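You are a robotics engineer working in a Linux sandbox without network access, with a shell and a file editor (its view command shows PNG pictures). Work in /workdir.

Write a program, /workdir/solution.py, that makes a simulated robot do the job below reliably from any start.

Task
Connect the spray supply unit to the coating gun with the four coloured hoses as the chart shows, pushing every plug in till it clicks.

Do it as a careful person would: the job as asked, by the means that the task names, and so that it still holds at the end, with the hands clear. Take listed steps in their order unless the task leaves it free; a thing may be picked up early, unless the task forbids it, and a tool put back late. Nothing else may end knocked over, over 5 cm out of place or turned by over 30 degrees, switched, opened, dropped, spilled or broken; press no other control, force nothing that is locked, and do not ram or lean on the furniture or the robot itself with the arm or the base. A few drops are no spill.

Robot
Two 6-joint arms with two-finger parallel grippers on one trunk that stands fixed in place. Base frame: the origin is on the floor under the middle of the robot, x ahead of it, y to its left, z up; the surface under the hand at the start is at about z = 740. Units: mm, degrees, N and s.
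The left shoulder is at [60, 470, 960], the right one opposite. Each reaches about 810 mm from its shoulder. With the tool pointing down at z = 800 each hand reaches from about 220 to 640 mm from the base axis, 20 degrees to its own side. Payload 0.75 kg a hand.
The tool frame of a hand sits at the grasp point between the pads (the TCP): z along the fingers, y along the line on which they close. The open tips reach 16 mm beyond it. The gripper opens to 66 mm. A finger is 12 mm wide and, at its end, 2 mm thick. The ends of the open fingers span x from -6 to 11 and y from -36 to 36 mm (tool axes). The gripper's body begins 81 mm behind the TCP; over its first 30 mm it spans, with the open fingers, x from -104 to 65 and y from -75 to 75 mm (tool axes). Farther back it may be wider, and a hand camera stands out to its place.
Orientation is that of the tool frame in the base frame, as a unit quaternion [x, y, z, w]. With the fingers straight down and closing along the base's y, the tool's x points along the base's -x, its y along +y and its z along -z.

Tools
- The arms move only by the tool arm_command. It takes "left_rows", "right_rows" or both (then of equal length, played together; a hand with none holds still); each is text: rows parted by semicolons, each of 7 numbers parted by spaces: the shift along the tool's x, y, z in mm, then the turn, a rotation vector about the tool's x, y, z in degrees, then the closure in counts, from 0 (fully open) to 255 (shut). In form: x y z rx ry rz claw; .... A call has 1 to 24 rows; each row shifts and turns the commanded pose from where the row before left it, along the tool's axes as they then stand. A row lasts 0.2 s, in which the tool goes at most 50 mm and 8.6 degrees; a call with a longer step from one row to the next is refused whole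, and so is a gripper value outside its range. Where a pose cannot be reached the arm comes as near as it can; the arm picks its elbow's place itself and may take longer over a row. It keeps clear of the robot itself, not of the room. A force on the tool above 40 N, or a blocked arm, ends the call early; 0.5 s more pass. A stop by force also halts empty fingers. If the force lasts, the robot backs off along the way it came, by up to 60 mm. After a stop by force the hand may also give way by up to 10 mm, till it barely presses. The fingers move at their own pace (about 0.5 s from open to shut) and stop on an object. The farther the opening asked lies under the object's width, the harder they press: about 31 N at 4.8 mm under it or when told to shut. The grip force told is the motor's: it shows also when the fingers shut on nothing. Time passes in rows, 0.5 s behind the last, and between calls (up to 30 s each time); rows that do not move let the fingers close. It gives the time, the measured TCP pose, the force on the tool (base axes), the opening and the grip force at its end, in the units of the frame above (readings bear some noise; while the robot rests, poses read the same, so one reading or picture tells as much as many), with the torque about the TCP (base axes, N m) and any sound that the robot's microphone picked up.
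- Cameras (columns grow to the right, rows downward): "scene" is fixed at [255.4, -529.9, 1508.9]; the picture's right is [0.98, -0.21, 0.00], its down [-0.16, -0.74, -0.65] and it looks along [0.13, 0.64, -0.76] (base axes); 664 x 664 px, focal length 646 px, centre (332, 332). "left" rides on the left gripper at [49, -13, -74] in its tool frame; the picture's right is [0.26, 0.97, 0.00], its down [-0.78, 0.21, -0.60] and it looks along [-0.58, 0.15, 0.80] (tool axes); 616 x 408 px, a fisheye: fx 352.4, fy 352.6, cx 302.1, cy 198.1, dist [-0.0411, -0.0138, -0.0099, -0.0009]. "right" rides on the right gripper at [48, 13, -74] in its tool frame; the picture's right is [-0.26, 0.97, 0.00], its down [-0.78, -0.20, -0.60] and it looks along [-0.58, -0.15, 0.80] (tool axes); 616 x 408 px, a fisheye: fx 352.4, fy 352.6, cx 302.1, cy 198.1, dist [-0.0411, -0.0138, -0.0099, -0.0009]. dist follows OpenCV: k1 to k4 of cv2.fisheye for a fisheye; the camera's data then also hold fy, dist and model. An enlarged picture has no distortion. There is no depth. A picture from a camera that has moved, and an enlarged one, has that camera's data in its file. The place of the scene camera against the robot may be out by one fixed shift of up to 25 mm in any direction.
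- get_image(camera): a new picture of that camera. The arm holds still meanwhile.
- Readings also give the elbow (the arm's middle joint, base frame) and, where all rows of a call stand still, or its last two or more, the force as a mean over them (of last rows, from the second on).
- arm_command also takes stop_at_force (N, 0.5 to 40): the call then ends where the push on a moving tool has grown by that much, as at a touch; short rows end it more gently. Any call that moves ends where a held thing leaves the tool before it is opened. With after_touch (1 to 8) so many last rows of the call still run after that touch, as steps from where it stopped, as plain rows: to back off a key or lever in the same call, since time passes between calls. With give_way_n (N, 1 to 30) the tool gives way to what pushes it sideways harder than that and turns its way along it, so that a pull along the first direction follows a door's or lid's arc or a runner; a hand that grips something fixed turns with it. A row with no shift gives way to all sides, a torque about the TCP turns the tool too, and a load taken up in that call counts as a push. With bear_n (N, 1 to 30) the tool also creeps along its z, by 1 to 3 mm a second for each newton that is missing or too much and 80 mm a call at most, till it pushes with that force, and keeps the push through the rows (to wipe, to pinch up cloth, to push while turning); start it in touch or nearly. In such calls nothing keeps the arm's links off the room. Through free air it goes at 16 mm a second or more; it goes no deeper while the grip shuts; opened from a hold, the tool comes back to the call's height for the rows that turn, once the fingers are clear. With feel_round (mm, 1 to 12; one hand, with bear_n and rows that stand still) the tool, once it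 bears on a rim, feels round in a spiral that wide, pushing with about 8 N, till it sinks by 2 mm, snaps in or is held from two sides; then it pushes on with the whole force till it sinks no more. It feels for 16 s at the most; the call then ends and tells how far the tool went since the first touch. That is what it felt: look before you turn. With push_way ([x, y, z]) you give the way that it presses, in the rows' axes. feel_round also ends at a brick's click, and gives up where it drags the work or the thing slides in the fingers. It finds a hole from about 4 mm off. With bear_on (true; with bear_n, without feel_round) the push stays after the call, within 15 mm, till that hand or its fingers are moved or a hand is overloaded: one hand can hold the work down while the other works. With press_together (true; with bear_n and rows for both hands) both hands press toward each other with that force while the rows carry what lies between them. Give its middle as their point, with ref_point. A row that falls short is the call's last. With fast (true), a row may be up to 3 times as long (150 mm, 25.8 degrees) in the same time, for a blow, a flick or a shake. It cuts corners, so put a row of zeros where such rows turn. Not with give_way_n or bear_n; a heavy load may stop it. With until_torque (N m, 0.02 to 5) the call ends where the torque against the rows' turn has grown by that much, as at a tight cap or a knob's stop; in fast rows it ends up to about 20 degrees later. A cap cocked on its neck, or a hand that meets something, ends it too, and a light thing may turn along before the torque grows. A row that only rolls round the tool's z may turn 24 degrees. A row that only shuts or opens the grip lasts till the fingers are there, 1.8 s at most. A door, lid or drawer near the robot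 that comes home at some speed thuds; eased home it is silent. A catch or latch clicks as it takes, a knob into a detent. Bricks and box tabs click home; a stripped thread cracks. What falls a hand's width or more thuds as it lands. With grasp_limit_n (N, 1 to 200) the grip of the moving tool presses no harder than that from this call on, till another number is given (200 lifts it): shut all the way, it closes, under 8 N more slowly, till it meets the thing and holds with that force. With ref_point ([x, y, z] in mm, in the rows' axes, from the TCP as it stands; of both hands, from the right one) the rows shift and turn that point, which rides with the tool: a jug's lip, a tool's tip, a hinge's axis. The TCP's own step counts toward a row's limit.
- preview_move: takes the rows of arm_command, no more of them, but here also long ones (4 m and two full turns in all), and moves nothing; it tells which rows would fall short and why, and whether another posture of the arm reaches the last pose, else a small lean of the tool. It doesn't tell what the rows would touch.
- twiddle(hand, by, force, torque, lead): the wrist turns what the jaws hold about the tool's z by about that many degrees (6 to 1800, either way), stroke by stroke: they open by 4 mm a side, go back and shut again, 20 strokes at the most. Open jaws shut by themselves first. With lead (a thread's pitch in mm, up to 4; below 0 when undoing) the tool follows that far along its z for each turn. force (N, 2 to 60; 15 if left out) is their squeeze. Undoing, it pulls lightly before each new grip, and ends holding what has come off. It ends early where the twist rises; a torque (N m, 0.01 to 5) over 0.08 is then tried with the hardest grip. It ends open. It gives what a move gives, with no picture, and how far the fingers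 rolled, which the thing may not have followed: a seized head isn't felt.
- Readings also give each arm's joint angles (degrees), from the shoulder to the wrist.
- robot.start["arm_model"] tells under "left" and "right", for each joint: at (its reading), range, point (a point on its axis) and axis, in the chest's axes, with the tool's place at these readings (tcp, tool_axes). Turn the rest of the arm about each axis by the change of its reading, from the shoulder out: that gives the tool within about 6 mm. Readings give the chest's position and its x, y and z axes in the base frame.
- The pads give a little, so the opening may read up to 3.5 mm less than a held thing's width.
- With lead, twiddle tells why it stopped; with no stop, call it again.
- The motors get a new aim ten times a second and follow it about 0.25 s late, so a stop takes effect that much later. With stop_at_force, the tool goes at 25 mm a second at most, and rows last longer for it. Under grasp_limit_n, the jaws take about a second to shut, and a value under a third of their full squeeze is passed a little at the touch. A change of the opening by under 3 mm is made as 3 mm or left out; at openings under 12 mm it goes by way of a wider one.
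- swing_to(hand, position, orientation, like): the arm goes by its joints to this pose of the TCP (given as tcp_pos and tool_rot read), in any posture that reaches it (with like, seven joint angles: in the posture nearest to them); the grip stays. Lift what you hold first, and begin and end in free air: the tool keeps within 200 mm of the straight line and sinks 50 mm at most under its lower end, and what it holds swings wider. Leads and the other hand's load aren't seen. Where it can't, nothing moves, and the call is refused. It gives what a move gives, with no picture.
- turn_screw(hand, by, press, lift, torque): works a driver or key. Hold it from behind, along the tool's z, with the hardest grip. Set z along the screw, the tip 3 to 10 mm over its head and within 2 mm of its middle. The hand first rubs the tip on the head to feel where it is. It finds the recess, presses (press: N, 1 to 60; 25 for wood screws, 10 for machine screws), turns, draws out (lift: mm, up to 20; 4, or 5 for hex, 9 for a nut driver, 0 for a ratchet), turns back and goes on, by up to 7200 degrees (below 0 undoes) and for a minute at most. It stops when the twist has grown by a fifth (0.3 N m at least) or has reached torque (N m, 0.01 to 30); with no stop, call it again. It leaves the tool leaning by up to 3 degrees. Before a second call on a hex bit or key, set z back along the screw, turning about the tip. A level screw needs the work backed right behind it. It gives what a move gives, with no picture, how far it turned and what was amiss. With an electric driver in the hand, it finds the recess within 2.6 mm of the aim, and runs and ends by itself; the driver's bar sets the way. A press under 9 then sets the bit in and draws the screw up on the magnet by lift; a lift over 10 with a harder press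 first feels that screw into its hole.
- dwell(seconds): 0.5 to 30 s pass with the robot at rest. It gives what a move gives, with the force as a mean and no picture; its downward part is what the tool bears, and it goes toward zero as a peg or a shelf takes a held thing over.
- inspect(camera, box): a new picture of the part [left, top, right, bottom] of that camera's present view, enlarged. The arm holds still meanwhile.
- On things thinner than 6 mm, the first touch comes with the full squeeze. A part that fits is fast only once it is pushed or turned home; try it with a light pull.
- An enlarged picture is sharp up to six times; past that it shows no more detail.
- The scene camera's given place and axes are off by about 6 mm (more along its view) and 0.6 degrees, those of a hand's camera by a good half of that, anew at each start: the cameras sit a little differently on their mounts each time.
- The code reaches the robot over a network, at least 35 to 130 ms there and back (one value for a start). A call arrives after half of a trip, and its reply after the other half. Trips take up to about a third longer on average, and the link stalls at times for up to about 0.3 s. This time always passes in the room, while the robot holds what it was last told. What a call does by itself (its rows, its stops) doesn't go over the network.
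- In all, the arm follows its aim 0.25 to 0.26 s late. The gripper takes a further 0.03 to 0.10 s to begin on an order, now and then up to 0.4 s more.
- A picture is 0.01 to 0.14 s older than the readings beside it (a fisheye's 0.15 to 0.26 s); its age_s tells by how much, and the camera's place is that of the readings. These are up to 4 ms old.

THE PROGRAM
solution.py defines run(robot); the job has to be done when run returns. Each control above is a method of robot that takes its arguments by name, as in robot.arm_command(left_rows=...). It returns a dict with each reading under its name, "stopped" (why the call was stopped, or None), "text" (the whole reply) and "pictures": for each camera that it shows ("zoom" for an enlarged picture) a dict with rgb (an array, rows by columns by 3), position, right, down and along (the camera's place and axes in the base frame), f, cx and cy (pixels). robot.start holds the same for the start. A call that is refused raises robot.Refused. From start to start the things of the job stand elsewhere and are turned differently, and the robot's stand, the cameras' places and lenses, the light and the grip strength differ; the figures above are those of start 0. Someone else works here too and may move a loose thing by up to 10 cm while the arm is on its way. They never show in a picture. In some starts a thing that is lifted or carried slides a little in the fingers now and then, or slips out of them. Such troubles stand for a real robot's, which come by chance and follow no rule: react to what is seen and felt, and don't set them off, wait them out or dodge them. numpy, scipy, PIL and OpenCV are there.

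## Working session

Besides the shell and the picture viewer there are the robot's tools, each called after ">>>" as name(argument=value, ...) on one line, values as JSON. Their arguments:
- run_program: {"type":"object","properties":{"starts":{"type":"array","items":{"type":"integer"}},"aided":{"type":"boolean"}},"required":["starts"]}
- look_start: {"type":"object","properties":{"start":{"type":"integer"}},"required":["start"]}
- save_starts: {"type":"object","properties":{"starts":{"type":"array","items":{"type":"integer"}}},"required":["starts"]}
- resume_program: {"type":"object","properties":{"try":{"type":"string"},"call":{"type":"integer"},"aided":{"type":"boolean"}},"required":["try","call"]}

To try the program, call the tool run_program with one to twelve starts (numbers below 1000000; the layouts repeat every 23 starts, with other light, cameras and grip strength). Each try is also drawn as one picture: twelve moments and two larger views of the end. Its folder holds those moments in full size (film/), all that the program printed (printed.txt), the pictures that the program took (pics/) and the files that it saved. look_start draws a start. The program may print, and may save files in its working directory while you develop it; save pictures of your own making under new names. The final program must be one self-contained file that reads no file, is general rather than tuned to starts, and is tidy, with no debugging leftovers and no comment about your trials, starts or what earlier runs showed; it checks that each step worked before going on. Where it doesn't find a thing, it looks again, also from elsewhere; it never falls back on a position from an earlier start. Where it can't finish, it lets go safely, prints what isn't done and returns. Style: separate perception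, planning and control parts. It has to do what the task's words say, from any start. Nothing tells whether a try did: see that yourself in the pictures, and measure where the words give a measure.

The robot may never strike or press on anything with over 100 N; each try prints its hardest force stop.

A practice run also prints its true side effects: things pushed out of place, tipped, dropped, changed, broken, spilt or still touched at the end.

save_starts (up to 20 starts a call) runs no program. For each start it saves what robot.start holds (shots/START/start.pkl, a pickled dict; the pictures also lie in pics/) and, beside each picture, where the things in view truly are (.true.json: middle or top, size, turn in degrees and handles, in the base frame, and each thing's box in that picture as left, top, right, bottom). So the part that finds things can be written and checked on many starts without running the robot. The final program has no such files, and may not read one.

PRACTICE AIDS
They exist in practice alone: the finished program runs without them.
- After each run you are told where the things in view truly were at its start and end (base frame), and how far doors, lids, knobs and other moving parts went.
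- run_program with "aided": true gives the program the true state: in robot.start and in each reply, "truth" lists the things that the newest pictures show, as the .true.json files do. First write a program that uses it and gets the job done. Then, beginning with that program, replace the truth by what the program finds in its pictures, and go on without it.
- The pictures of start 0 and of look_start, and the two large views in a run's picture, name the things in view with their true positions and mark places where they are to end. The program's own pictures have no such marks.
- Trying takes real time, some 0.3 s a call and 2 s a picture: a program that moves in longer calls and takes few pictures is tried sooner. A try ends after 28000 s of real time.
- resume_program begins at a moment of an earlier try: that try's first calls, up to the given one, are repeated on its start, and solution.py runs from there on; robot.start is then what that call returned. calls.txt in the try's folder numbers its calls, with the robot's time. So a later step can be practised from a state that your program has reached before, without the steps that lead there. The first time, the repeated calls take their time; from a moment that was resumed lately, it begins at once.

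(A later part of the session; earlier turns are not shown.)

```bash
cd /workdir; ls; ls parts dev; wc -l parts/*; cat dev/mk.sh; cat dev/lg.sh
```

```text
__pycache__
dev
parts
pics
runs
shots
solution.py
start0
tmp
dev:
base.py
calib.py
cam.py
ch.py
ends.py
exp1.py
exp2.py
exp3.py
exp4.py
exp5.py
expc.py
face.py
fing.py
fing2.py
free.py
h.py
handcal.py
kin.py
lags.py
lay.py
lg.sh
mk.sh
mont.py
obsv.py
plugm.py
push2.py
pushes.py
scan.py
scan2.py
scenecal.py
sil.py
stiff.py
stiff2.py
t1.py
t2.py
t3.py
t4.py
t5.py
t6.py
t7.py
t8.py
t9.py
track.py

parts:
00_head.py
10_vision.py
11_chart.py
12_bench.py
20_plan.py
30_arm.py
40_job.py
90_dev.py
95_exp.py
  114 parts/00_head.py
  386 parts/10_vision.py
   71 parts/11_chart.py
  105 parts/12_bench.py
  372 parts/20_plan.py
  175 parts/30_arm.py
  407 parts/40_job.py
  151 parts/90_dev.py
   12 parts/95_exp.py
 1793 total
#!/bin/bash
cd /workdir
if [ "$1" = final ]; then cat parts/[0-8]*.py > solution.py; else cat parts/[0-9]*.py > solution.py; fi
python3 -m py_compile solution.py && wc -l solution.py
#!/bin/bash
# lg.sh run from to : compact log
awk -v a=$2 -v b=$3 '{n=substr($2,2)+0} n>=a && n<=b' /workdir/runs/$1/log.txt | sed -E 's/^ *[0-9.]+ //; s/ +/ /g; s/\[ /[/g; s/ \]/]/g; s/\. / /g; s/\.\]/]/g; s/ \(the readings are.*//; s/Grasp\(skew=([^,]*), pitch=([^,]*), roll=([^,]*), along=([^,]*), opening=([^)]*)\)/G(\1,\2,\3,\4,\5)/; s/the force on the tool passed its limit/force/' | cut -c1-${W:-190}
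```

```bash
cd /workdir; cat parts/00_head.py parts/10_vision.py parts/11_chart.py
```

```text
"""Connects the spray supply unit to the coating gun with four hoses, as the chart shows.

The file has three parts. Perception finds sockets, plugs and the chart in the pictures of the hand
cameras. Planning chooses hands, grasps and paths. Control moves the arms and checks every step.
Lengths are in mm and angles in degrees.
"""
import copy
import itertools
import re
from contextlib import suppress
from dataclasses import dataclass, field, replace
from functools import cached_property

import cv2
import numpy as np
from scipy.optimize import least_squares, linear_sum_assignment
from scipy.spatial.transform import Rotation

# The bench and the two units. The units face the robot; each has a row of four sockets.
TABLE = 740.0
SOCKET_Z = TABLE + 50.5
SOCKET_PITCH = 46.0
RING_RADIUS = {'supply': 10.3, 'gun': 10.12}  # the ring's dark rim shows only on the light face
UNIT_HALF_WIDTH = 107.0
UNIT_DEPTH = 110.0
UNIT_HEIGHT = {'supply': 110.0, 'gun': 90.0}
UNIT_TOP_LOAD = {'supply': (12.0, 125.0), 'gun': (15.0, 135.0)}  # gauges, gun: set back by, height
OUTWARD = {'supply': 1, 'gun': -1}  # the way along y that leads away from the other unit
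LABEL_SIZE = {'supply': (45.0, 15.0), 'gun': (26.0, 25.0)}

# The chart leans back behind the units. Each of its bars joins two fields that name sockets.
CHART_LEAN = 19.0
FIELD_SIZE = {'supply': (150.0, 52.0), 'gun': (80.0, 52.0)}

# A plug, in its own frame: the origin is the middle of the hexagon, x points to the tip.
HEX_RADIUS = 8.5
HEX_HALF = 12.8
PLUG_HALF = 23.0
FERRULE_END = 4.25
SEAT = 10.8  # from the middle of a plug that is home to the front of the socket's ring
HOSE_LENGTH = 470.0
VIVID = ('blue', 'yellow', 'red')  # the fourth hose is white

# The gripper, in the tool frame.
TIP_Z = 16.0
TIP_X = (-1.3, 9.0)
FULL_OPENING = 66.0

X_AXIS, Y_AXIS, Z_AXIS = np.eye(3)


def unit_vector(v):
    return v / np.maximum(np.linalg.norm(v, axis=-1, keepdims=True), 1e-9)


def turn(vector):
    return Rotation.from_rotvec(vector, degrees=True).as_matrix()


def turn_of(matrix):
    return Rotation.from_matrix(matrix).as_rotvec(degrees=True)


def grid(*axes):
    return np.stack(np.meshgrid(*axes, indexing='ij'), -1).reshape(-1, len(axes)).astype(float)


@dataclass(frozen=True, eq=False)
class Pose:
    """A place and an orientation, or a stack of them."""
    p: np.ndarray
    R: np.ndarray = field(default_factory=lambda: np.eye(3))

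    def __matmul__(self, other):
        return Pose(self.p + other.p @ self.R.T, self.R @ other.R)

    def inverse(self):
        return Pose(-self.p @ self.R, self.R.T)

    def place(self, points):
        return points @ np.swapaxes(self.R, -1, -2) + (self.p if self.p.ndim == 1 else self.p[:, None])

    def local(self, points):
        return (points - self.p) @ self.R

    def shifted(self, by):
        return Pose(self.p + by, self.R)

    def varied(self, change):
        """The pose after a shift, then a yaw, pitch and roll, all in its own axes."""
        change = np.asarray(change, float)
        return self @ Pose(change[..., :3], Rotation.from_euler('ZYX', change[..., 3:], degrees=True).as_matrix())

    @property
    def heading(self):
        return np.degrees(np.arctan2(self.R[1, 0], self.R[0, 0]))

    @property
    def tilt(self):
        return np.degrees(np.arcsin(self.R[2, 0]))


@dataclass(frozen=True, eq=False)
class Box:
    """A block whose sides lie along the base axes."""
    low: np.ndarray
    high: np.ndarray

    def distance(self, points):
        gap = np.maximum(self.low - points, points - self.high)
        return np.linalg.norm(np.maximum(gap, 0), axis=-1) + np.minimum(gap.max(-1), 0)

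    def planes(self, margin=0.0):
        return np.vstack([np.eye(3), -np.eye(3)]), np.r_[self.high, -self.low] + margin


# ======================================================================================================
# Perception
# ======================================================================================================

def ramp(value, low, high):
    return np.clip((value - low) / (high - low), 0, 1)


def sample(image, pixels):
    """The image's values at these pixels, which may come in an array of any shape."""
    flat = pixels.reshape(-1, 2).astype(np.float32)
    padded = np.resize(flat, (len(flat) // 1000 + 1, 1000, 2)) if len(flat) else np.zeros((1, 1, 2), np.float32)
    values = cv2.remap(image, padded, None, cv2.INTER_LINEAR, borderMode=cv2.BORDER_REPLICATE)
    return values.reshape(-1, *image.shape[2:])[:len(flat)].reshape(pixels.shape[:-1] + image.shape[2:])


def hidden_by(planes, eye, points):
    """Whether the line from the eye to each point passes through the convex body inside the planes."""
    normals, offsets = planes
    room = offsets - normals @ eye
    rate = (points - eye) @ normals.T
    at = room / np.where(np.abs(rate) < 1e-9, 1e-9, rate)
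    return np.where(rate < 0, at, 0).max(-1).clip(0) < np.where(rate >= 0, at, 1).min(-1).clip(None, 1)


def finger_planes(opening, side, margin):
    """One finger as a wedge, in the tool frame; side is +1 or -1."""
    normals = np.array([[0, 0, 1], [0, -side, -0.105], [0, side, 0.46], [-1, 0, 0.39], [1, 0, 0.34], [0, 0, -1]])
    at_tip = np.array([0, -opening / 2, opening / 2 + 2, -TIP_X[0], TIP_X[1], TIP_Z + 62])
    return normals, at_tip + normals[:, 2] * TIP_Z + margin


class View:
    """A picture of a hand camera, with the poses of that camera and of its hand."""

    def __init__(self, picture, hand, mount, opening, joints=None):
        self.picture, self.hand, self.mount, self.opening, self.joints = picture, hand, mount, opening, joints
        self.rgb = picture['rgb']
        self.camera = hand @ mount
        self.eye = self.camera.p
        self.focal = np.array([picture['f'], picture.get('fy', picture['f'])])
        self.centre = np.array([picture['cx'], picture['cy']])
        self.bend = np.r_[picture['dist'][::-1], 1] if picture.get('model') == 'fisheye' else None

    def from_hand(self, hand):
        return View(self.picture, hand, self.mount, self.opening, self.joints)

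    def project(self, points):
        local = self.camera.local(points)
        if self.bend is None:
            return local[..., :2] / np.maximum(local[..., 2:], 1) * self.focal + self.centre
        angle = np.minimum(np.arctan2(np.hypot(local[..., :1], local[..., 1:2]), local[..., 2:]), 1.3)
        return unit_vector(local[..., :2]) * angle * np.polyval(self.bend, angle ** 2) * self.focal + self.centre

    def ray(self, pixels):
        flat = (np.asarray(pixels, float) - self.centre) / self.focal
        angle = radius = np.linalg.norm(flat, axis=-1, keepdims=True)
        if self.bend is None:
            angle = np.arctan(radius)
        else:
            for _ in range(8):
                angle = np.minimum(radius / np.polyval(self.bend, angle ** 2), 1.3)
        return np.concatenate([unit_vector(flat) * np.sin(angle), np.cos(angle)], -1) @ self.camera.R.T

    def at_height(self, pixels, z):
        ray = self.ray(pixels)
        return self.eye + ray * (z - self.eye[2]) / np.minimum(ray[..., 2:], -1e-3)

    def scale(self, point):
        """Pixels to a millimetre at the point."""
        return self.focal[0] / np.linalg.norm(point - self.eye)

    def shows(self, points, boxes=(), margin=1.0):
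        """Whether each point is in the picture, and not behind a finger or one of the boxes."""
        pixels = self.project(points)
        seen = ((pixels > 2) & (pixels < np.array(self.rgb.shape[1::-1]) - 3)).all(-1)
        for side in (1, -1):
            seen &= ~hidden_by(finger_planes(self.opening, side, margin), self.mount.p, self.hand.local(points))
        for box in boxes:
            seen &= ~hidden_by(box.planes(), self.eye, points)
        return seen

    @cached_property
    def tone(self):
        return cv2.GaussianBlur(np.sqrt(self.rgb.astype(np.float32) / 255 + 0.02), (0, 0), 1.0)

    @cached_property
    def goldness(self):
        red, green, blue = cv2.split(cv2.GaussianBlur(self.rgb.astype(np.float32), (0, 0), 0.7))
        return (np.minimum(red, green) - blue) / (green + 20)

    @cached_property
    def colours(self):
        """For each hose colour, how much each pixel looks like it, from 0 to 1. Brass counts as yellow."""
        red, green, blue = cv2.split(cv2.GaussianBlur(self.rgb.astype(np.float32), (0, 0), 0.7))
        darkest = np.minimum(np.minimum(red, green), blue)
        glare = ramp(darkest, 105, 130)
        yellower, redder = np.minimum(red, green) - blue, red - np.maximum(green, blue)
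        maps = {'yellow': np.maximum(ramp(self.goldness, 0.2, 0.42), glare * ramp(yellower, 30, 48))
                * ramp(green / (red + 1), 0.45, 0.6),
                'red': np.maximum(ramp(redder / (red + 20), 0.25, 0.42), glare * ramp(redder, 17, 30)),
                'blue': np.maximum(ramp((blue - np.maximum(green, 1.25 * red)) / (blue + 20), 0.1, 0.25),
                                   glare * ramp(blue - red, 15, 27) * ramp(blue - green, 5, 15))}
        tint = 1 - darkest / (np.maximum(np.maximum(red, green), blue) + 1)
        size = int(np.clip(36 * self.focal[0] / (self.eye[2] - TABLE), 15, 401))
        ground = cv2.morphologyEx(darkest, cv2.MORPH_OPEN, np.ones((size, size), np.uint8))
        ground = np.maximum(ground, 0.75 * np.median(darkest[green > 1.12 * red + 3].tolist() or [80]))
        maps['white'] = (ramp(darkest / ground, 1.15, 1.45) * ramp(tint, 0.24, 0.15) * ramp(green / (red + 1), 1.2, 1.1)
                         * (1 - np.maximum(maps['red'], maps['blue'])))
        return maps


# ----- Fitting outlines to the edges in a picture

def line(start, end, count):
    """Points along a straight edge, clear of its ends, with their tangents."""
    start, end = np.asarray(start, float), np.asarray(end, float)
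    along = np.linspace(0.1, 0.9, count)[:, None]
    return np.hstack([start + along * (end - start), np.tile(unit_vector(end - start), (count, 1))])


def arc(centre, radius, first, second, angles):
    """Points along a circle, with their tangents."""
    cos, sin = np.cos(np.radians(angles))[:, None], np.sin(np.radians(angles))[:, None]
    return np.hstack([centre + radius * (cos * first + sin * second), cos * second - sin * first])


def projected_outline(view, pose, outline):
    pixels = view.project(pose.place(outline[:, :3]))
    along = unit_vector(view.project(pose.place(outline[:, :3] + 0.1 * outline[:, 3:])) - pixels)
    return pixels, along[..., ::-1] * [-1, 1]


def nearest_edges(image, pixels, normals, reach, faint):
    """How far along each normal the likeliest edge lies, in pixels, and its strength from 0 to 1."""
    steps = np.arange(-reach - 2, reach + 2.01, 0.5)
    tangents = normals[:, None, ::-1] * [1, -1]
    rows = pixels[:, None] + normals[:, None] * steps[:, None]
    values = sum(sample(image, rows + side * tangents) for side in (-2, 0, 2)) / 3
    rise = np.linalg.norm(values[:, 6:] - values[:, :-6], axis=2)
    offsets = (steps[6:] + steps[:-6])[1:-1] / 2
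    before, here, after = rise[:, :-2], rise[:, 1:-1], rise[:, 2:]
    strength = ((here >= before) & (here >= after)) * here ** 2 / (here ** 2 + faint ** 2)
    best = np.arange(len(pixels)), (strength * np.exp(-(offsets / reach) ** 2)).argmax(1)
    bend = np.minimum(before[best] - 2 * here[best] + after[best], -1e-6)
    return offsets[best[1]] + np.clip(0.25 * (before[best] - after[best]) / bend, -0.5, 0.5), strength[best]


def fit_outline(view, outline_at, prior, spread, change, reaches, faint=0.035):
    """Moves an outline onto the picture's edges.

    The pose is the prior after a change (see Pose.varied) whose parts are expected within spread.
    outline_at(pose) gives the edges that can be seen; reaches tells how far to look in each round, in mm.
    An edge with the contrast faint counts half. Returns the pose and the share of the outline that lies on edges.
    """
    change, spread = np.array(change, float), np.array(spread, float)
    scale = view.scale(prior.p)
    support = 0.0
    for reach in np.maximum(np.array(reaches) * scale, 1.5):
        outline = outline_at(prior.varied(change))
        if len(outline) < 12:
            return prior, 0.0
        pixels, normals = projected_outline(view, prior.varied(change), outline)
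        offsets, strength = nearest_edges(view.tone, pixels, normals, reach, faint)
        targets = pixels + normals * offsets[:, None]
        noise = max(reach / 4, 0.5)
        for _ in range(4):
            trials = prior.varied(change + np.vstack([np.zeros(6), 0.01 * np.eye(6)]))
            misses = ((view.project(trials.place(outline[:, :3])) - targets) * normals).sum(-1) / noise
            slopes = (misses[1:] - misses[0]) / 0.01
            weights = 0.5 * strength / (1 + misses[0] ** 2)
            change -= np.linalg.solve((slopes * weights) @ slopes.T + np.diag(spread ** -2),
                                      (slopes * weights) @ misses[0] + change / spread ** 2)
        support = np.mean(strength * np.exp(-(misses[0] * noise / max(0.15 * scale, 1.0)) ** 2))
    return prior.varied(change), support


# ----- The camera's place on the hand

def fingertip_outline(opening, side):
    """The edges of the fingertips that the camera sees; it sits on the side -side of the tool's y."""
    (front, back), half = TIP_X, opening / 2
    edges = [line((back, side * half, TIP_Z), (back + 6.3, side * half, TIP_Z - 20), 10),
             line((back, -side * (half + 1), TIP_Z), (back + 4.4, -side * (half + 2.4), TIP_Z - 14), 10)]
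    for y in (half, -half):
        edges += [line((back, y, TIP_Z), (front, y, TIP_Z), 8),
                  line((front, y, TIP_Z), (front - 2.8, y, TIP_Z - 14), 10)]
    return np.vstack(edges)


def measure_mount(views):
    """The camera's true pose in the tool frame, from where the open fingertips show in the views."""
    mount = views[0].mount
    outline = fingertip_outline(views[0].opening, -np.sign(mount.p[1]))
    own = [View(view.picture, Pose(np.zeros(3)), mount, view.opening) for view in views]
    shifts = grid(*[np.arange(-9, 9.1, 0.75)] * 3)
    normals = projected_outline(own[0], own[0].hand, outline)[1]
    pixels = own[0].project(outline[:, :3] + shifts[:, None])
    score = 0
    for view in own:
        rise = np.linalg.norm(sample(view.tone, pixels + 2 * normals) - sample(view.tone, pixels - 2 * normals), axis=-1)
        score = score + (rise / (rise + 0.05)).mean(1)
    start = np.r_[shifts[score.argmax()], 0, 0, 0]
    fits = [fit_outline(view, lambda pose: outline, view.hand, [4, 4, 4, 0.01, 0.01, 0.01], start, [1, 0.7, 0.5])
            for view in own]
    best = max(support for _, support in fits)
    return mount.shifted(-np.median([pose.p for pose, support in fits if support > 0.8 * best], axis=0))


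# ----- Sockets

def nothing(points):
    return np.zeros(points.shape[:-1], bool)


def find_rings(view, centre, half_size, hidden=nothing):
    """The brass rings of the sockets, as points in the upright plane through centre, the clearest first."""
    ys, zs = (np.arange(-half, half + 0.1) for half in half_size)
    points = centre + grid([0], ys, zs).reshape(len(ys), len(zs), 3)
    seen = view.shows(points) & ~hidden(points)
    pixels = view.project(points)
    gold, light = sample(view.goldness, pixels).clip(0, 0.6), sample(view.tone[..., 0], pixels)
    radius = np.hypot(*np.mgrid[-18:19, -18:19])

    def mean(image, inner, outer):
        kernel = ((radius >= inner) & (radius <= outer)).astype(np.float32)
        share, total = (cv2.filter2D(part.astype(np.float32), -1, kernel / kernel.sum(), borderType=cv2.BORDER_CONSTANT)
                        for part in (seen, image * seen))
        return total / np.maximum(share, 1e-3), share

    (hole, hole_seen), (ring, ring_seen) = mean(light, 0, 2.3), mean(light, 5.5, 9)
    score = (mean(gold, 5.5, 9)[0] - mean(gold, 14, 17)[0]) * (0.4 + ramp(hole / (ring + 0.01), 1, 0.5)) * (hole < 0.97 * ring)
    score = (score * (hole_seen > 0.5) * (ring_seen > 0.5)).astype(np.float32)
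    peaks = (score > 0.11) & (score == cv2.dilate(score, np.ones((25, 25), np.uint8)))
    return points[peaks][np.argsort(-score[peaks])]


def fit_ring(view, guess, radius, spread, hidden=nothing):
    """The middle of a socket's ring, ranged by its size, and how well the ring's outline fits."""
    circle = arc(np.zeros(3), radius, Y_AXIS, Z_AXIS, np.arange(0, 360, 3.0))

    def outline_at(pose):
        points = pose.place(circle[:, :3])
        return circle[view.shows(points) & ~hidden(points)]

    pose, support = fit_outline(view, outline_at, Pose(guess), [*spread, 1, 1, 0.1], np.zeros(6),
                                [2, 1.4, 1, 0.7, 0.6], faint=0.15)
    return pose.p, support


# ----- Plugs

def lying(place, heading):
    return Pose(np.array(place, float), turn([0, 0, heading]))


def round_plug(plug, margin):
    """The corners of a block round the plug."""
    return plug.place(grid([-1, 1], [-1, 1], [-1, 1]) * (np.array([PLUG_HALF, HEX_RADIUS, 0]) + margin * np.array([1, 1, 0.5])))


def behind_plug(view, plug):
    """A test for whether the plug hides points from the view."""
    half = np.array([PLUG_HALF - 4, HEX_RADIUS, HEX_RADIUS])
    planes = Box(-half - 8 * X_AXIS, half - 5 * X_AXIS).planes(0.7)
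    return lambda points: hidden_by(planes, plug.local(view.eye), plug.local(points))


def plug_match(view, colour, poses, boxes=()):
    """How well the picture's colours fit a plug in each of a stack of poses, from about 0 to 1."""
    axis, sight = poses.R[:, :, 0], unit_vector(poses.p - view.eye)
    side = np.cross(axis, sight)
    sin = np.linalg.norm(side, axis=1, keepdims=True).clip(0.25)
    side, bulge = side / sin, np.sqrt(1 - sin ** 2) / sin
    from_behind = (axis * sight).sum(1, keepdims=True) > 0

    def seen_as(name, along, across):
        along = np.broadcast_to(along, (len(axis), np.shape(along)[-1]))
        points = (poses.p[:, None, None] + along[:, :, None, None] * axis[:, None, None]
                  + np.array(across)[:, None] * side[:, None, None]).reshape(len(axis), -1, 3)
        seen = view.shows(points, boxes, margin=0.5)
        values = sample(view.colours[name], view.project(points))
        return ((values * seen).sum(1) + 0.3) / (seen.sum(1) + 0.6), seen.mean(1)

    front = HEX_HALF + 6.5 * bulge
    rear = np.where(from_behind, -HEX_HALF + 7.5 * bulge, -HEX_HALF - 6.5 * bulge)
    body, shown = seen_as(colour, rear + 2 + np.linspace(0, 1, 6) * (front - rear - 4), [-5.5, -2.5, 0, 2.5, 5.5])
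    beside = seen_as(colour, np.linspace(-9, 11, 5), [-11.5, -10, 10, 11.5])[0]
    ahead = seen_as(colour, front + np.array([2.5, 5]) / sin, [-6, -4.5, 4.5, 6])[0]
    neck = seen_as(colour, np.minimum(rear, -HEX_HALF - 5 * bulge) - [5, 8], [-8.5, -7.5, 7.5, 8.5])[0]
    ferrule = seen_as('yellow', np.minimum(rear, -HEX_HALF + 3 * bulge) - [2.5, 4.5, 6.5], [-2.5, 0, 2.5])[0]
    hose = seen_as(colour, np.array([-27, -31, -35]), [-2, 0, 2])[0]
    return (body * (0.4 + 0.4 * ferrule + 0.2 * hose) - 0.4 * beside - 0.3 * ahead - 0.1 * neck) * ramp(shown, 0.3, 0.7)


def best_match(view, colour, prior, spread, boxes=(), rounds=5):
    """Narrows a random search round the prior. Returns the best change (see Pose.varied) and its match."""
    rng = np.random.default_rng(0)
    spread = np.array(spread, float)
    middle, width = np.zeros(6), spread
    for _ in range(rounds):
        changes = middle + width * rng.standard_normal((300, 6))
        scores = plug_match(view, colour, prior.varied(changes), boxes) - 0.01 * ((changes / spread) ** 2).sum(1)
        elite = changes[np.argsort(-scores)[:25]]
        middle, width = elite.mean(0), elite.std(0) + 0.08 * spread
    return middle, plug_match(view, colour, prior.varied(middle[None]), boxes)[0]


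def find_plugs(view, colour, boxes, area=lambda places: True):
    """The plugs of this colour that lie on the table in the area, roughly: (pose, match), the clearest first."""
    thickness = cv2.distanceTransform((view.colours[colour] > 0.5).astype(np.uint8), cv2.DIST_L2, 5)
    thickness = cv2.GaussianBlur(thickness, (0, 0), 1.5)
    pixels = np.argwhere((thickness > 2) & (thickness == cv2.dilate(thickness, np.ones((7, 7), np.uint8))))
    places = view.at_height(pixels[:, ::-1], TABLE + HEX_RADIUS)
    ranges = np.linalg.norm(places - view.eye, axis=1)
    radii = thickness[tuple(pixels.T)] * ranges / view.focal[0]
    likely = (radii > 4.6) & (radii < 15) & (ranges < 2 * (view.eye[2] - TABLE) + 60)
    likely &= view.shows(places, boxes) & area(places)
    starts = grid([-4, 0, 4], [-4, 0, 4], [0], np.arange(0, 360, 15), [0], [0])
    found, tried = [], []
    for place in places[likely][np.argsort(-radii[likely])]:
        if len(tried) == 10 or any(np.linalg.norm(place - other) < 12 for other in tried):
            continue
        tried.append(place)
        scores = plug_match(view, colour, Pose(place).varied(starts), boxes)
        if scores.max() > 0.3:
            prior = Pose(place).varied(starts[scores.argmax()])
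            change, match = best_match(view, colour, prior, [4, 3, 0.5, 10, 1, 0.1], boxes, rounds=4)
            found.append((prior.varied(change), match))
    found.sort(key=lambda plug: -plug[1])
    return [(pose, match) for k, (pose, match) in enumerate(found)
            if match > 0.55 and all(np.linalg.norm(pose.p - other.p) > 25 for other, _ in found[:k])]


def seated(socket):
    """The pose of a plug that is home in the socket."""
    return Pose(socket - SEAT * X_AXIS)


def find_in_socket(view, colour, socket, boxes):
    """Like find_plugs, for a plug that sticks in the socket, home or not."""
    prior = seated(socket - 3 * X_AXIS)
    change, match = best_match(view, colour, prior, [4, 3, 2, 4, 5, 0.1], boxes)
    return [(prior.varied(change), match)] if match > 0.55 and np.abs(change[:3]).max() < 11 else []


def plug_outline(view, pose):
    """The edges of the hexagon and of the ferrule's end that the view shows."""
    eye = pose.local(view.eye)
    angles = np.radians(np.arange(0, 360, 60))
    corners = HEX_RADIUS * np.c_[0 * angles, np.sin(angles), np.cos(angles)]
    middles = (corners + np.roll(corners, -1, 0)) / 2
    facing = ((eye - middles) * middles).sum(1) > 0
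    half = HEX_HALF * X_AXIS
    edges = []
    for k, corner in enumerate(corners):
        if facing[k] or facing[k - 1]:
            edges.append(line(corner - half, corner + half, 12))
        if facing[k]:
            edges += [line(corner + end, corners[(k + 1) % 6] + end, 7) for end in (half, -half)]
    up = unit_vector(eye * [0, 1, 1])
    edges.append(arc(-(PLUG_HALF - 0.4) * X_AXIS, FERRULE_END, up, np.cross(X_AXIS, up), np.linspace(-70, 70, 10)))
    edges = np.vstack(edges)
    return edges[view.shows(pose.place(edges[:, :3]), margin=0.4)]


def fit_plug(view, colour, prior, spread, boxes=()):
    """The exact pose of a plug near the prior, how well its edges fit and how well its colours do."""
    spread = np.r_[spread, 1e3]
    rough = best_match(view, colour, prior, np.r_[spread[:5], 0.1], boxes)[0]
    fits = []
    for start, roll in itertools.product((rough[:5], np.zeros(5)), (0, 15, 30, 45)):
        pose, support = fit_outline(view, lambda at: plug_outline(view, at), prior, spread, np.r_[start, roll],
                                    [2.5, 2, 1.4, 1, 0.6, 0.4])
        fits.append((pose, support, plug_match(view, colour, pose.varied(np.zeros((1, 6))), boxes)[0]))
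    return max(fits, key=lambda fit: fit[1] + 0.5 * fit[2])


def stand_out(view, colour, socket, boxes):
    """How far the plug in the socket stands out of its seat; infinite if none is seen there."""
    for rough, _ in find_in_socket(view, colour, socket, boxes):
        plug = fit_plug(view, colour, rough, [2, 2, 1.5, 3, 3], boxes)[0]
        return seated(socket).p[0] - view.at_height(view.project(plug.p), socket[2])[0]
    return np.inf


# ----- The chart

def rectangle(frame, size, step):
    """Rows of points over an upright rectangle round the frame's origin, in the order in which one reads."""
    ys, zs = (np.arange(side / 2, -side / 2 - 0.01, -step) for side in size)
    return frame.place(grid([0], ys, zs).reshape(len(ys), len(zs), 3).swapaxes(0, 1))


def label_points(socket, unit):
    """Points over the label above a socket."""
    return rectangle(Pose(socket + (13.5 + LABEL_SIZE[unit][1] / 2) * Z_AXIS), LABEL_SIZE[unit], 0.25)


def printed(view, points):
    return sample(view.tone[..., 1], view.project(points))


def chart_bar(view, colour, around):
    """The left and the right end of what shows of the chart's bar in this colour; or None. The chart is near around."""
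    points = rectangle(Pose(around, turn([0, CHART_LEAN, 0])), (800, 220), 2.0)
    pixels = view.project(points)
    paper = sample(view.tone, pixels).min(-1)
    coloured = (sample(view.colours[colour], pixels) > 0.5) & view.shows(points)
    count, parts = cv2.connectedComponents(coloured.astype(np.uint8))
    bars = {}
    for part in (parts == k for k in range(1, count)):
        if part.sum() > 80:
            spreads, axes = np.linalg.eigh(np.cov(points[part].T))
            thickness, length = np.sqrt(12 * spreads[1:].clip(0))
            beside = (np.roll(part, 5, 0) | np.roll(part, -5, 0)) & ~part
            if 6 < thickness < 20 and length > 3 * thickness and abs(axes[2, 2]) < 0.6:
                half = axes[:, 2] * np.sign(axes[1, 2]) * length / 2
                bars[length * np.median(paper[beside]) ** 4] = points[part].mean(0) + [half, -half]
    return bars[max(bars)] if bars else None


def chart_fields(view, unit, around):
    """For each colour whose bar shows, points over the field that names its socket on the unit."""
    bars = {colour: chart_bar(view, colour, around) for colour in VIVID}
    bars = {colour: ends[::OUTWARD[unit]] for colour, ends in bars.items() if ends is not None}
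    if not bars:
        return {}
    level = [end - view.at_height(view.project(other), end[2]) for end, other in bars.values()]
    way = unit_vector(sum(each * (each @ each) for each in level))
    board = turn([0, 0, -np.degrees(np.arctan(way[0] / way[1]))]) @ turn([0, CHART_LEAN, 0])
    offset = way * (FIELD_SIZE[unit][0] / 2 - 8) + 4 * Z_AXIS
    return {colour: rectangle(Pose(end + offset, board), FIELD_SIZE[unit], 0.5) for colour, (end, _) in bars.items()}


def likeness(print_on_chart, label):
    """How well the label, at whatever size, matches a part of the chart's print; up to 1."""
    chart, best = cv2.GaussianBlur(print_on_chart, (0, 0), 1.2), 0.0
    for scale, aspect in itertools.product(np.geomspace(0.45, 1.2, 21), (0.86, 0.93, 1, 1.07, 1.15)):
        sized = cv2.GaussianBlur(cv2.resize(label, None, fx=scale * aspect, fy=scale, interpolation=cv2.INTER_AREA), (0, 0), 1.0)
        if np.all(np.less(sized.shape, chart.shape)):
            best = max(best, cv2.matchTemplate(chart, sized, cv2.TM_CCOEFF_NORMED).max())
    return best


def read_column(view, fields, labels):
    """For each hose colour, the index of the socket whose label the chart gives for it; None if that is unclear.

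    The white bar hardly shows on the paper, so the white hose gets the socket that is left over.
    """
    scores = np.array([[likeness(printed(view, points), label) for label in labels] for points in fields.values()])
    indices = scores.argmax(1)
    if scores.max(1).min() < 0.8 or len(set(indices)) < len(fields):
        return None
    return {**dict(zip(fields, indices)), 'white': (set(range(len(labels))) - set(indices)).pop()}
```

```bash
cd /workdir; cat parts/12_bench.py
```

```text
def clutter(view, colour, plug, boxes):
    """What else lies round a plug: points on the tops of the other hoses and plugs."""
    steps = np.arange(-64, 64.1, 1.0)
    level = lying([*plug.p[:2], plug.p[2] - 3], plug.heading)
    local = grid(steps, steps, [0]).reshape(len(steps), len(steps), 3)
    points = level.place(local)
    body = Box(np.array([-PLUG_HALF, -HEX_RADIUS, -HEX_RADIUS]), np.array([PLUG_HALF, HEX_RADIUS, HEX_RADIUS]))
    seen = view.shows(points, boxes) & ~hidden_by(body.planes(1.0), plug.local(view.eye), plug.local(points))
    own_hose = (local[..., 0] < -15) & (np.abs(local[..., 1]) < 3 - 0.2 * local[..., 0])
    pixels = view.project(points)
    found = []
    for name, image in view.colours.items():
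        covered = (sample(image, pixels) > 0.6) & seen & ~(own_hose & (name == colour))
        inside = cv2.distanceTransform(covered.astype(np.uint8), cv2.DIST_L2, 3)
        thick = cv2.dilate((inside > 6).astype(np.uint8), np.ones((9, 9), np.uint8))
        top = np.where(thick, np.minimum(6 + 2 * inside, 15), np.minimum(3 + 2 * inside, 7)) - 4.5
        found.append((points + top[..., None] * Z_AXIS)[::2, ::2][inside[::2, ::2] > 1.2])
    return np.vstack(found)


def socket_row(view, unit):
    """The longest row of the unit's sockets in the view, from left to right. The supply unit has the light face."""
    found = []
    for ahead in (140, 175, 220, 275, 340):
        rings = find_rings(view, np.array([view.eye[0] + ahead, view.eye[1], SOCKET_Z]), (300, 80))
        found += [ring for ring in view.at_height(view.project(rings), SOCKET_Z)
                  if 0.8 < (ring[0] - view.eye[0]) / ahead < 1.25 and all(np.linalg.norm(ring - other) > 15 for other in found)]
    rings = []
    for ring in sorted(found, key=lambda point: -point[1]):
        light, beside = (np.median(sample(view.tone[..., 1], view.project(ring + grid([0], ys, [-2, 0, 2]))))
                         for ys in ([-7, 7], [-20, 20]))
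        if (beside > 0.88 * light) == (unit == 'supply'):
            rings.append(ring)
    rows = []
    for ring in rings:
        row = next((row for row in rows if abs(row[-1][1] - ring[1] - SOCKET_PITCH) < 6
                    and abs(row[-1][0] - ring[0]) < 11), None)
        if row is None:
            rows.append([ring])
        else:
            row.append(ring)
    return np.array(max(rows, key=len, default=[]))


def known_rings(view, sockets):
    """Which of a row of sockets the view shows, and where."""
    rings = find_rings(view, sockets.mean(0), (115, 45))[:6]
    if not len(rings):
        return [], []
    offsets = (rings[:, None] - sockets).reshape(-1, 3)
    gaps = np.linalg.norm(rings[:, None] - sockets - offsets[:, None, None], axis=-1)
    best = gaps[np.argmax((gaps < 6).sum((1, 2)) - np.linalg.norm(offsets, axis=1) / 40)]
    indices = np.flatnonzero(best.min(0) < 6)
    return indices, rings[best.argmin(0)[indices]]


def sharpened(view, rings, unit):
    """The rings' places after a fit of their outlines, where that fits."""
    fits = [fit_ring(view, ring, RING_RADIUS[unit], [6, 6, 6]) for ring in rings]
    return np.array([place if support > 0.4 else ring for ring, (place, support) in zip(rings, fits)])


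class Bench:
    """Where the two units stand, and how each arm truly lies against its readings."""
    ERRORS = np.array([1.2, 0.8, 1.2, 3.5, 2, 2.5, 1.5, 1.5, 2, 0.35, 0.35, 0.35])  # see Chain.corrected

    def __init__(self, start):
        self.middles = {}
        self.chains = {side: Chain(start, side) for side in ('left', 'right')}
        self.sightings = []

    def socket(self, unit, index):
        return np.array([*self.middles[unit], SOCKET_Z]) + np.multiply.outer(1.5 - index, SOCKET_PITCH * Y_AXIS)

    def boxes(self):
        boxes = []
        for unit, (x, y) in self.middles.items():
            for set_back, height in ((0, UNIT_HEIGHT[unit]), UNIT_TOP_LOAD[unit]):
                boxes.append(Box(np.array([x + set_back, y - UNIT_HALF_WIDTH + set_back, TABLE - 50]),
                                 np.array([x + UNIT_DEPTH, y + UNIT_HALF_WIDTH - set_back, TABLE + height])))
        return boxes

    def add_rings(self, side, view, unit, indices, rings):
        """Takes in some of a unit's rings as a hand saw them (all of them the first time), and fits everything anew."""
        self.middles.setdefault(unit, rings.mean(0)[:2])
        self.sightings.append((side, view, unit, np.array(indices), view.project(rings)))
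        units, given = list(self.middles), [chain.given for chain in self.chains.values()]
        count = 2 * len(self.ERRORS)

        def misses(values):
            errors = values[:count].reshape(2, -1) * self.ERRORS
            self.chains = {chain.side: chain.corrected(error) for chain, error in zip(given, errors)}
            self.middles = dict(zip(units, values[count:].reshape(-1, 2)))
            parts = [values[:count]]
            for seen_by, seen, name, sockets, pixels in self.sightings:
                moved = seen.from_hand(self.chains[seen_by].forward(seen.joints)[0])
                miss = moved.project(self.socket(name, sockets)) - pixels
                parts += [(miss - miss.mean(0)).ravel() / 0.5, miss.mean(0) / 0.9]
            return np.concatenate(parts)

        first = np.r_[np.zeros(count), np.ravel([self.middles[name] for name in units])]
        rough = least_squares(misses, first).x
        misses(least_squares(misses, rough, loss='soft_l1', f_scale=2.0).x)
```

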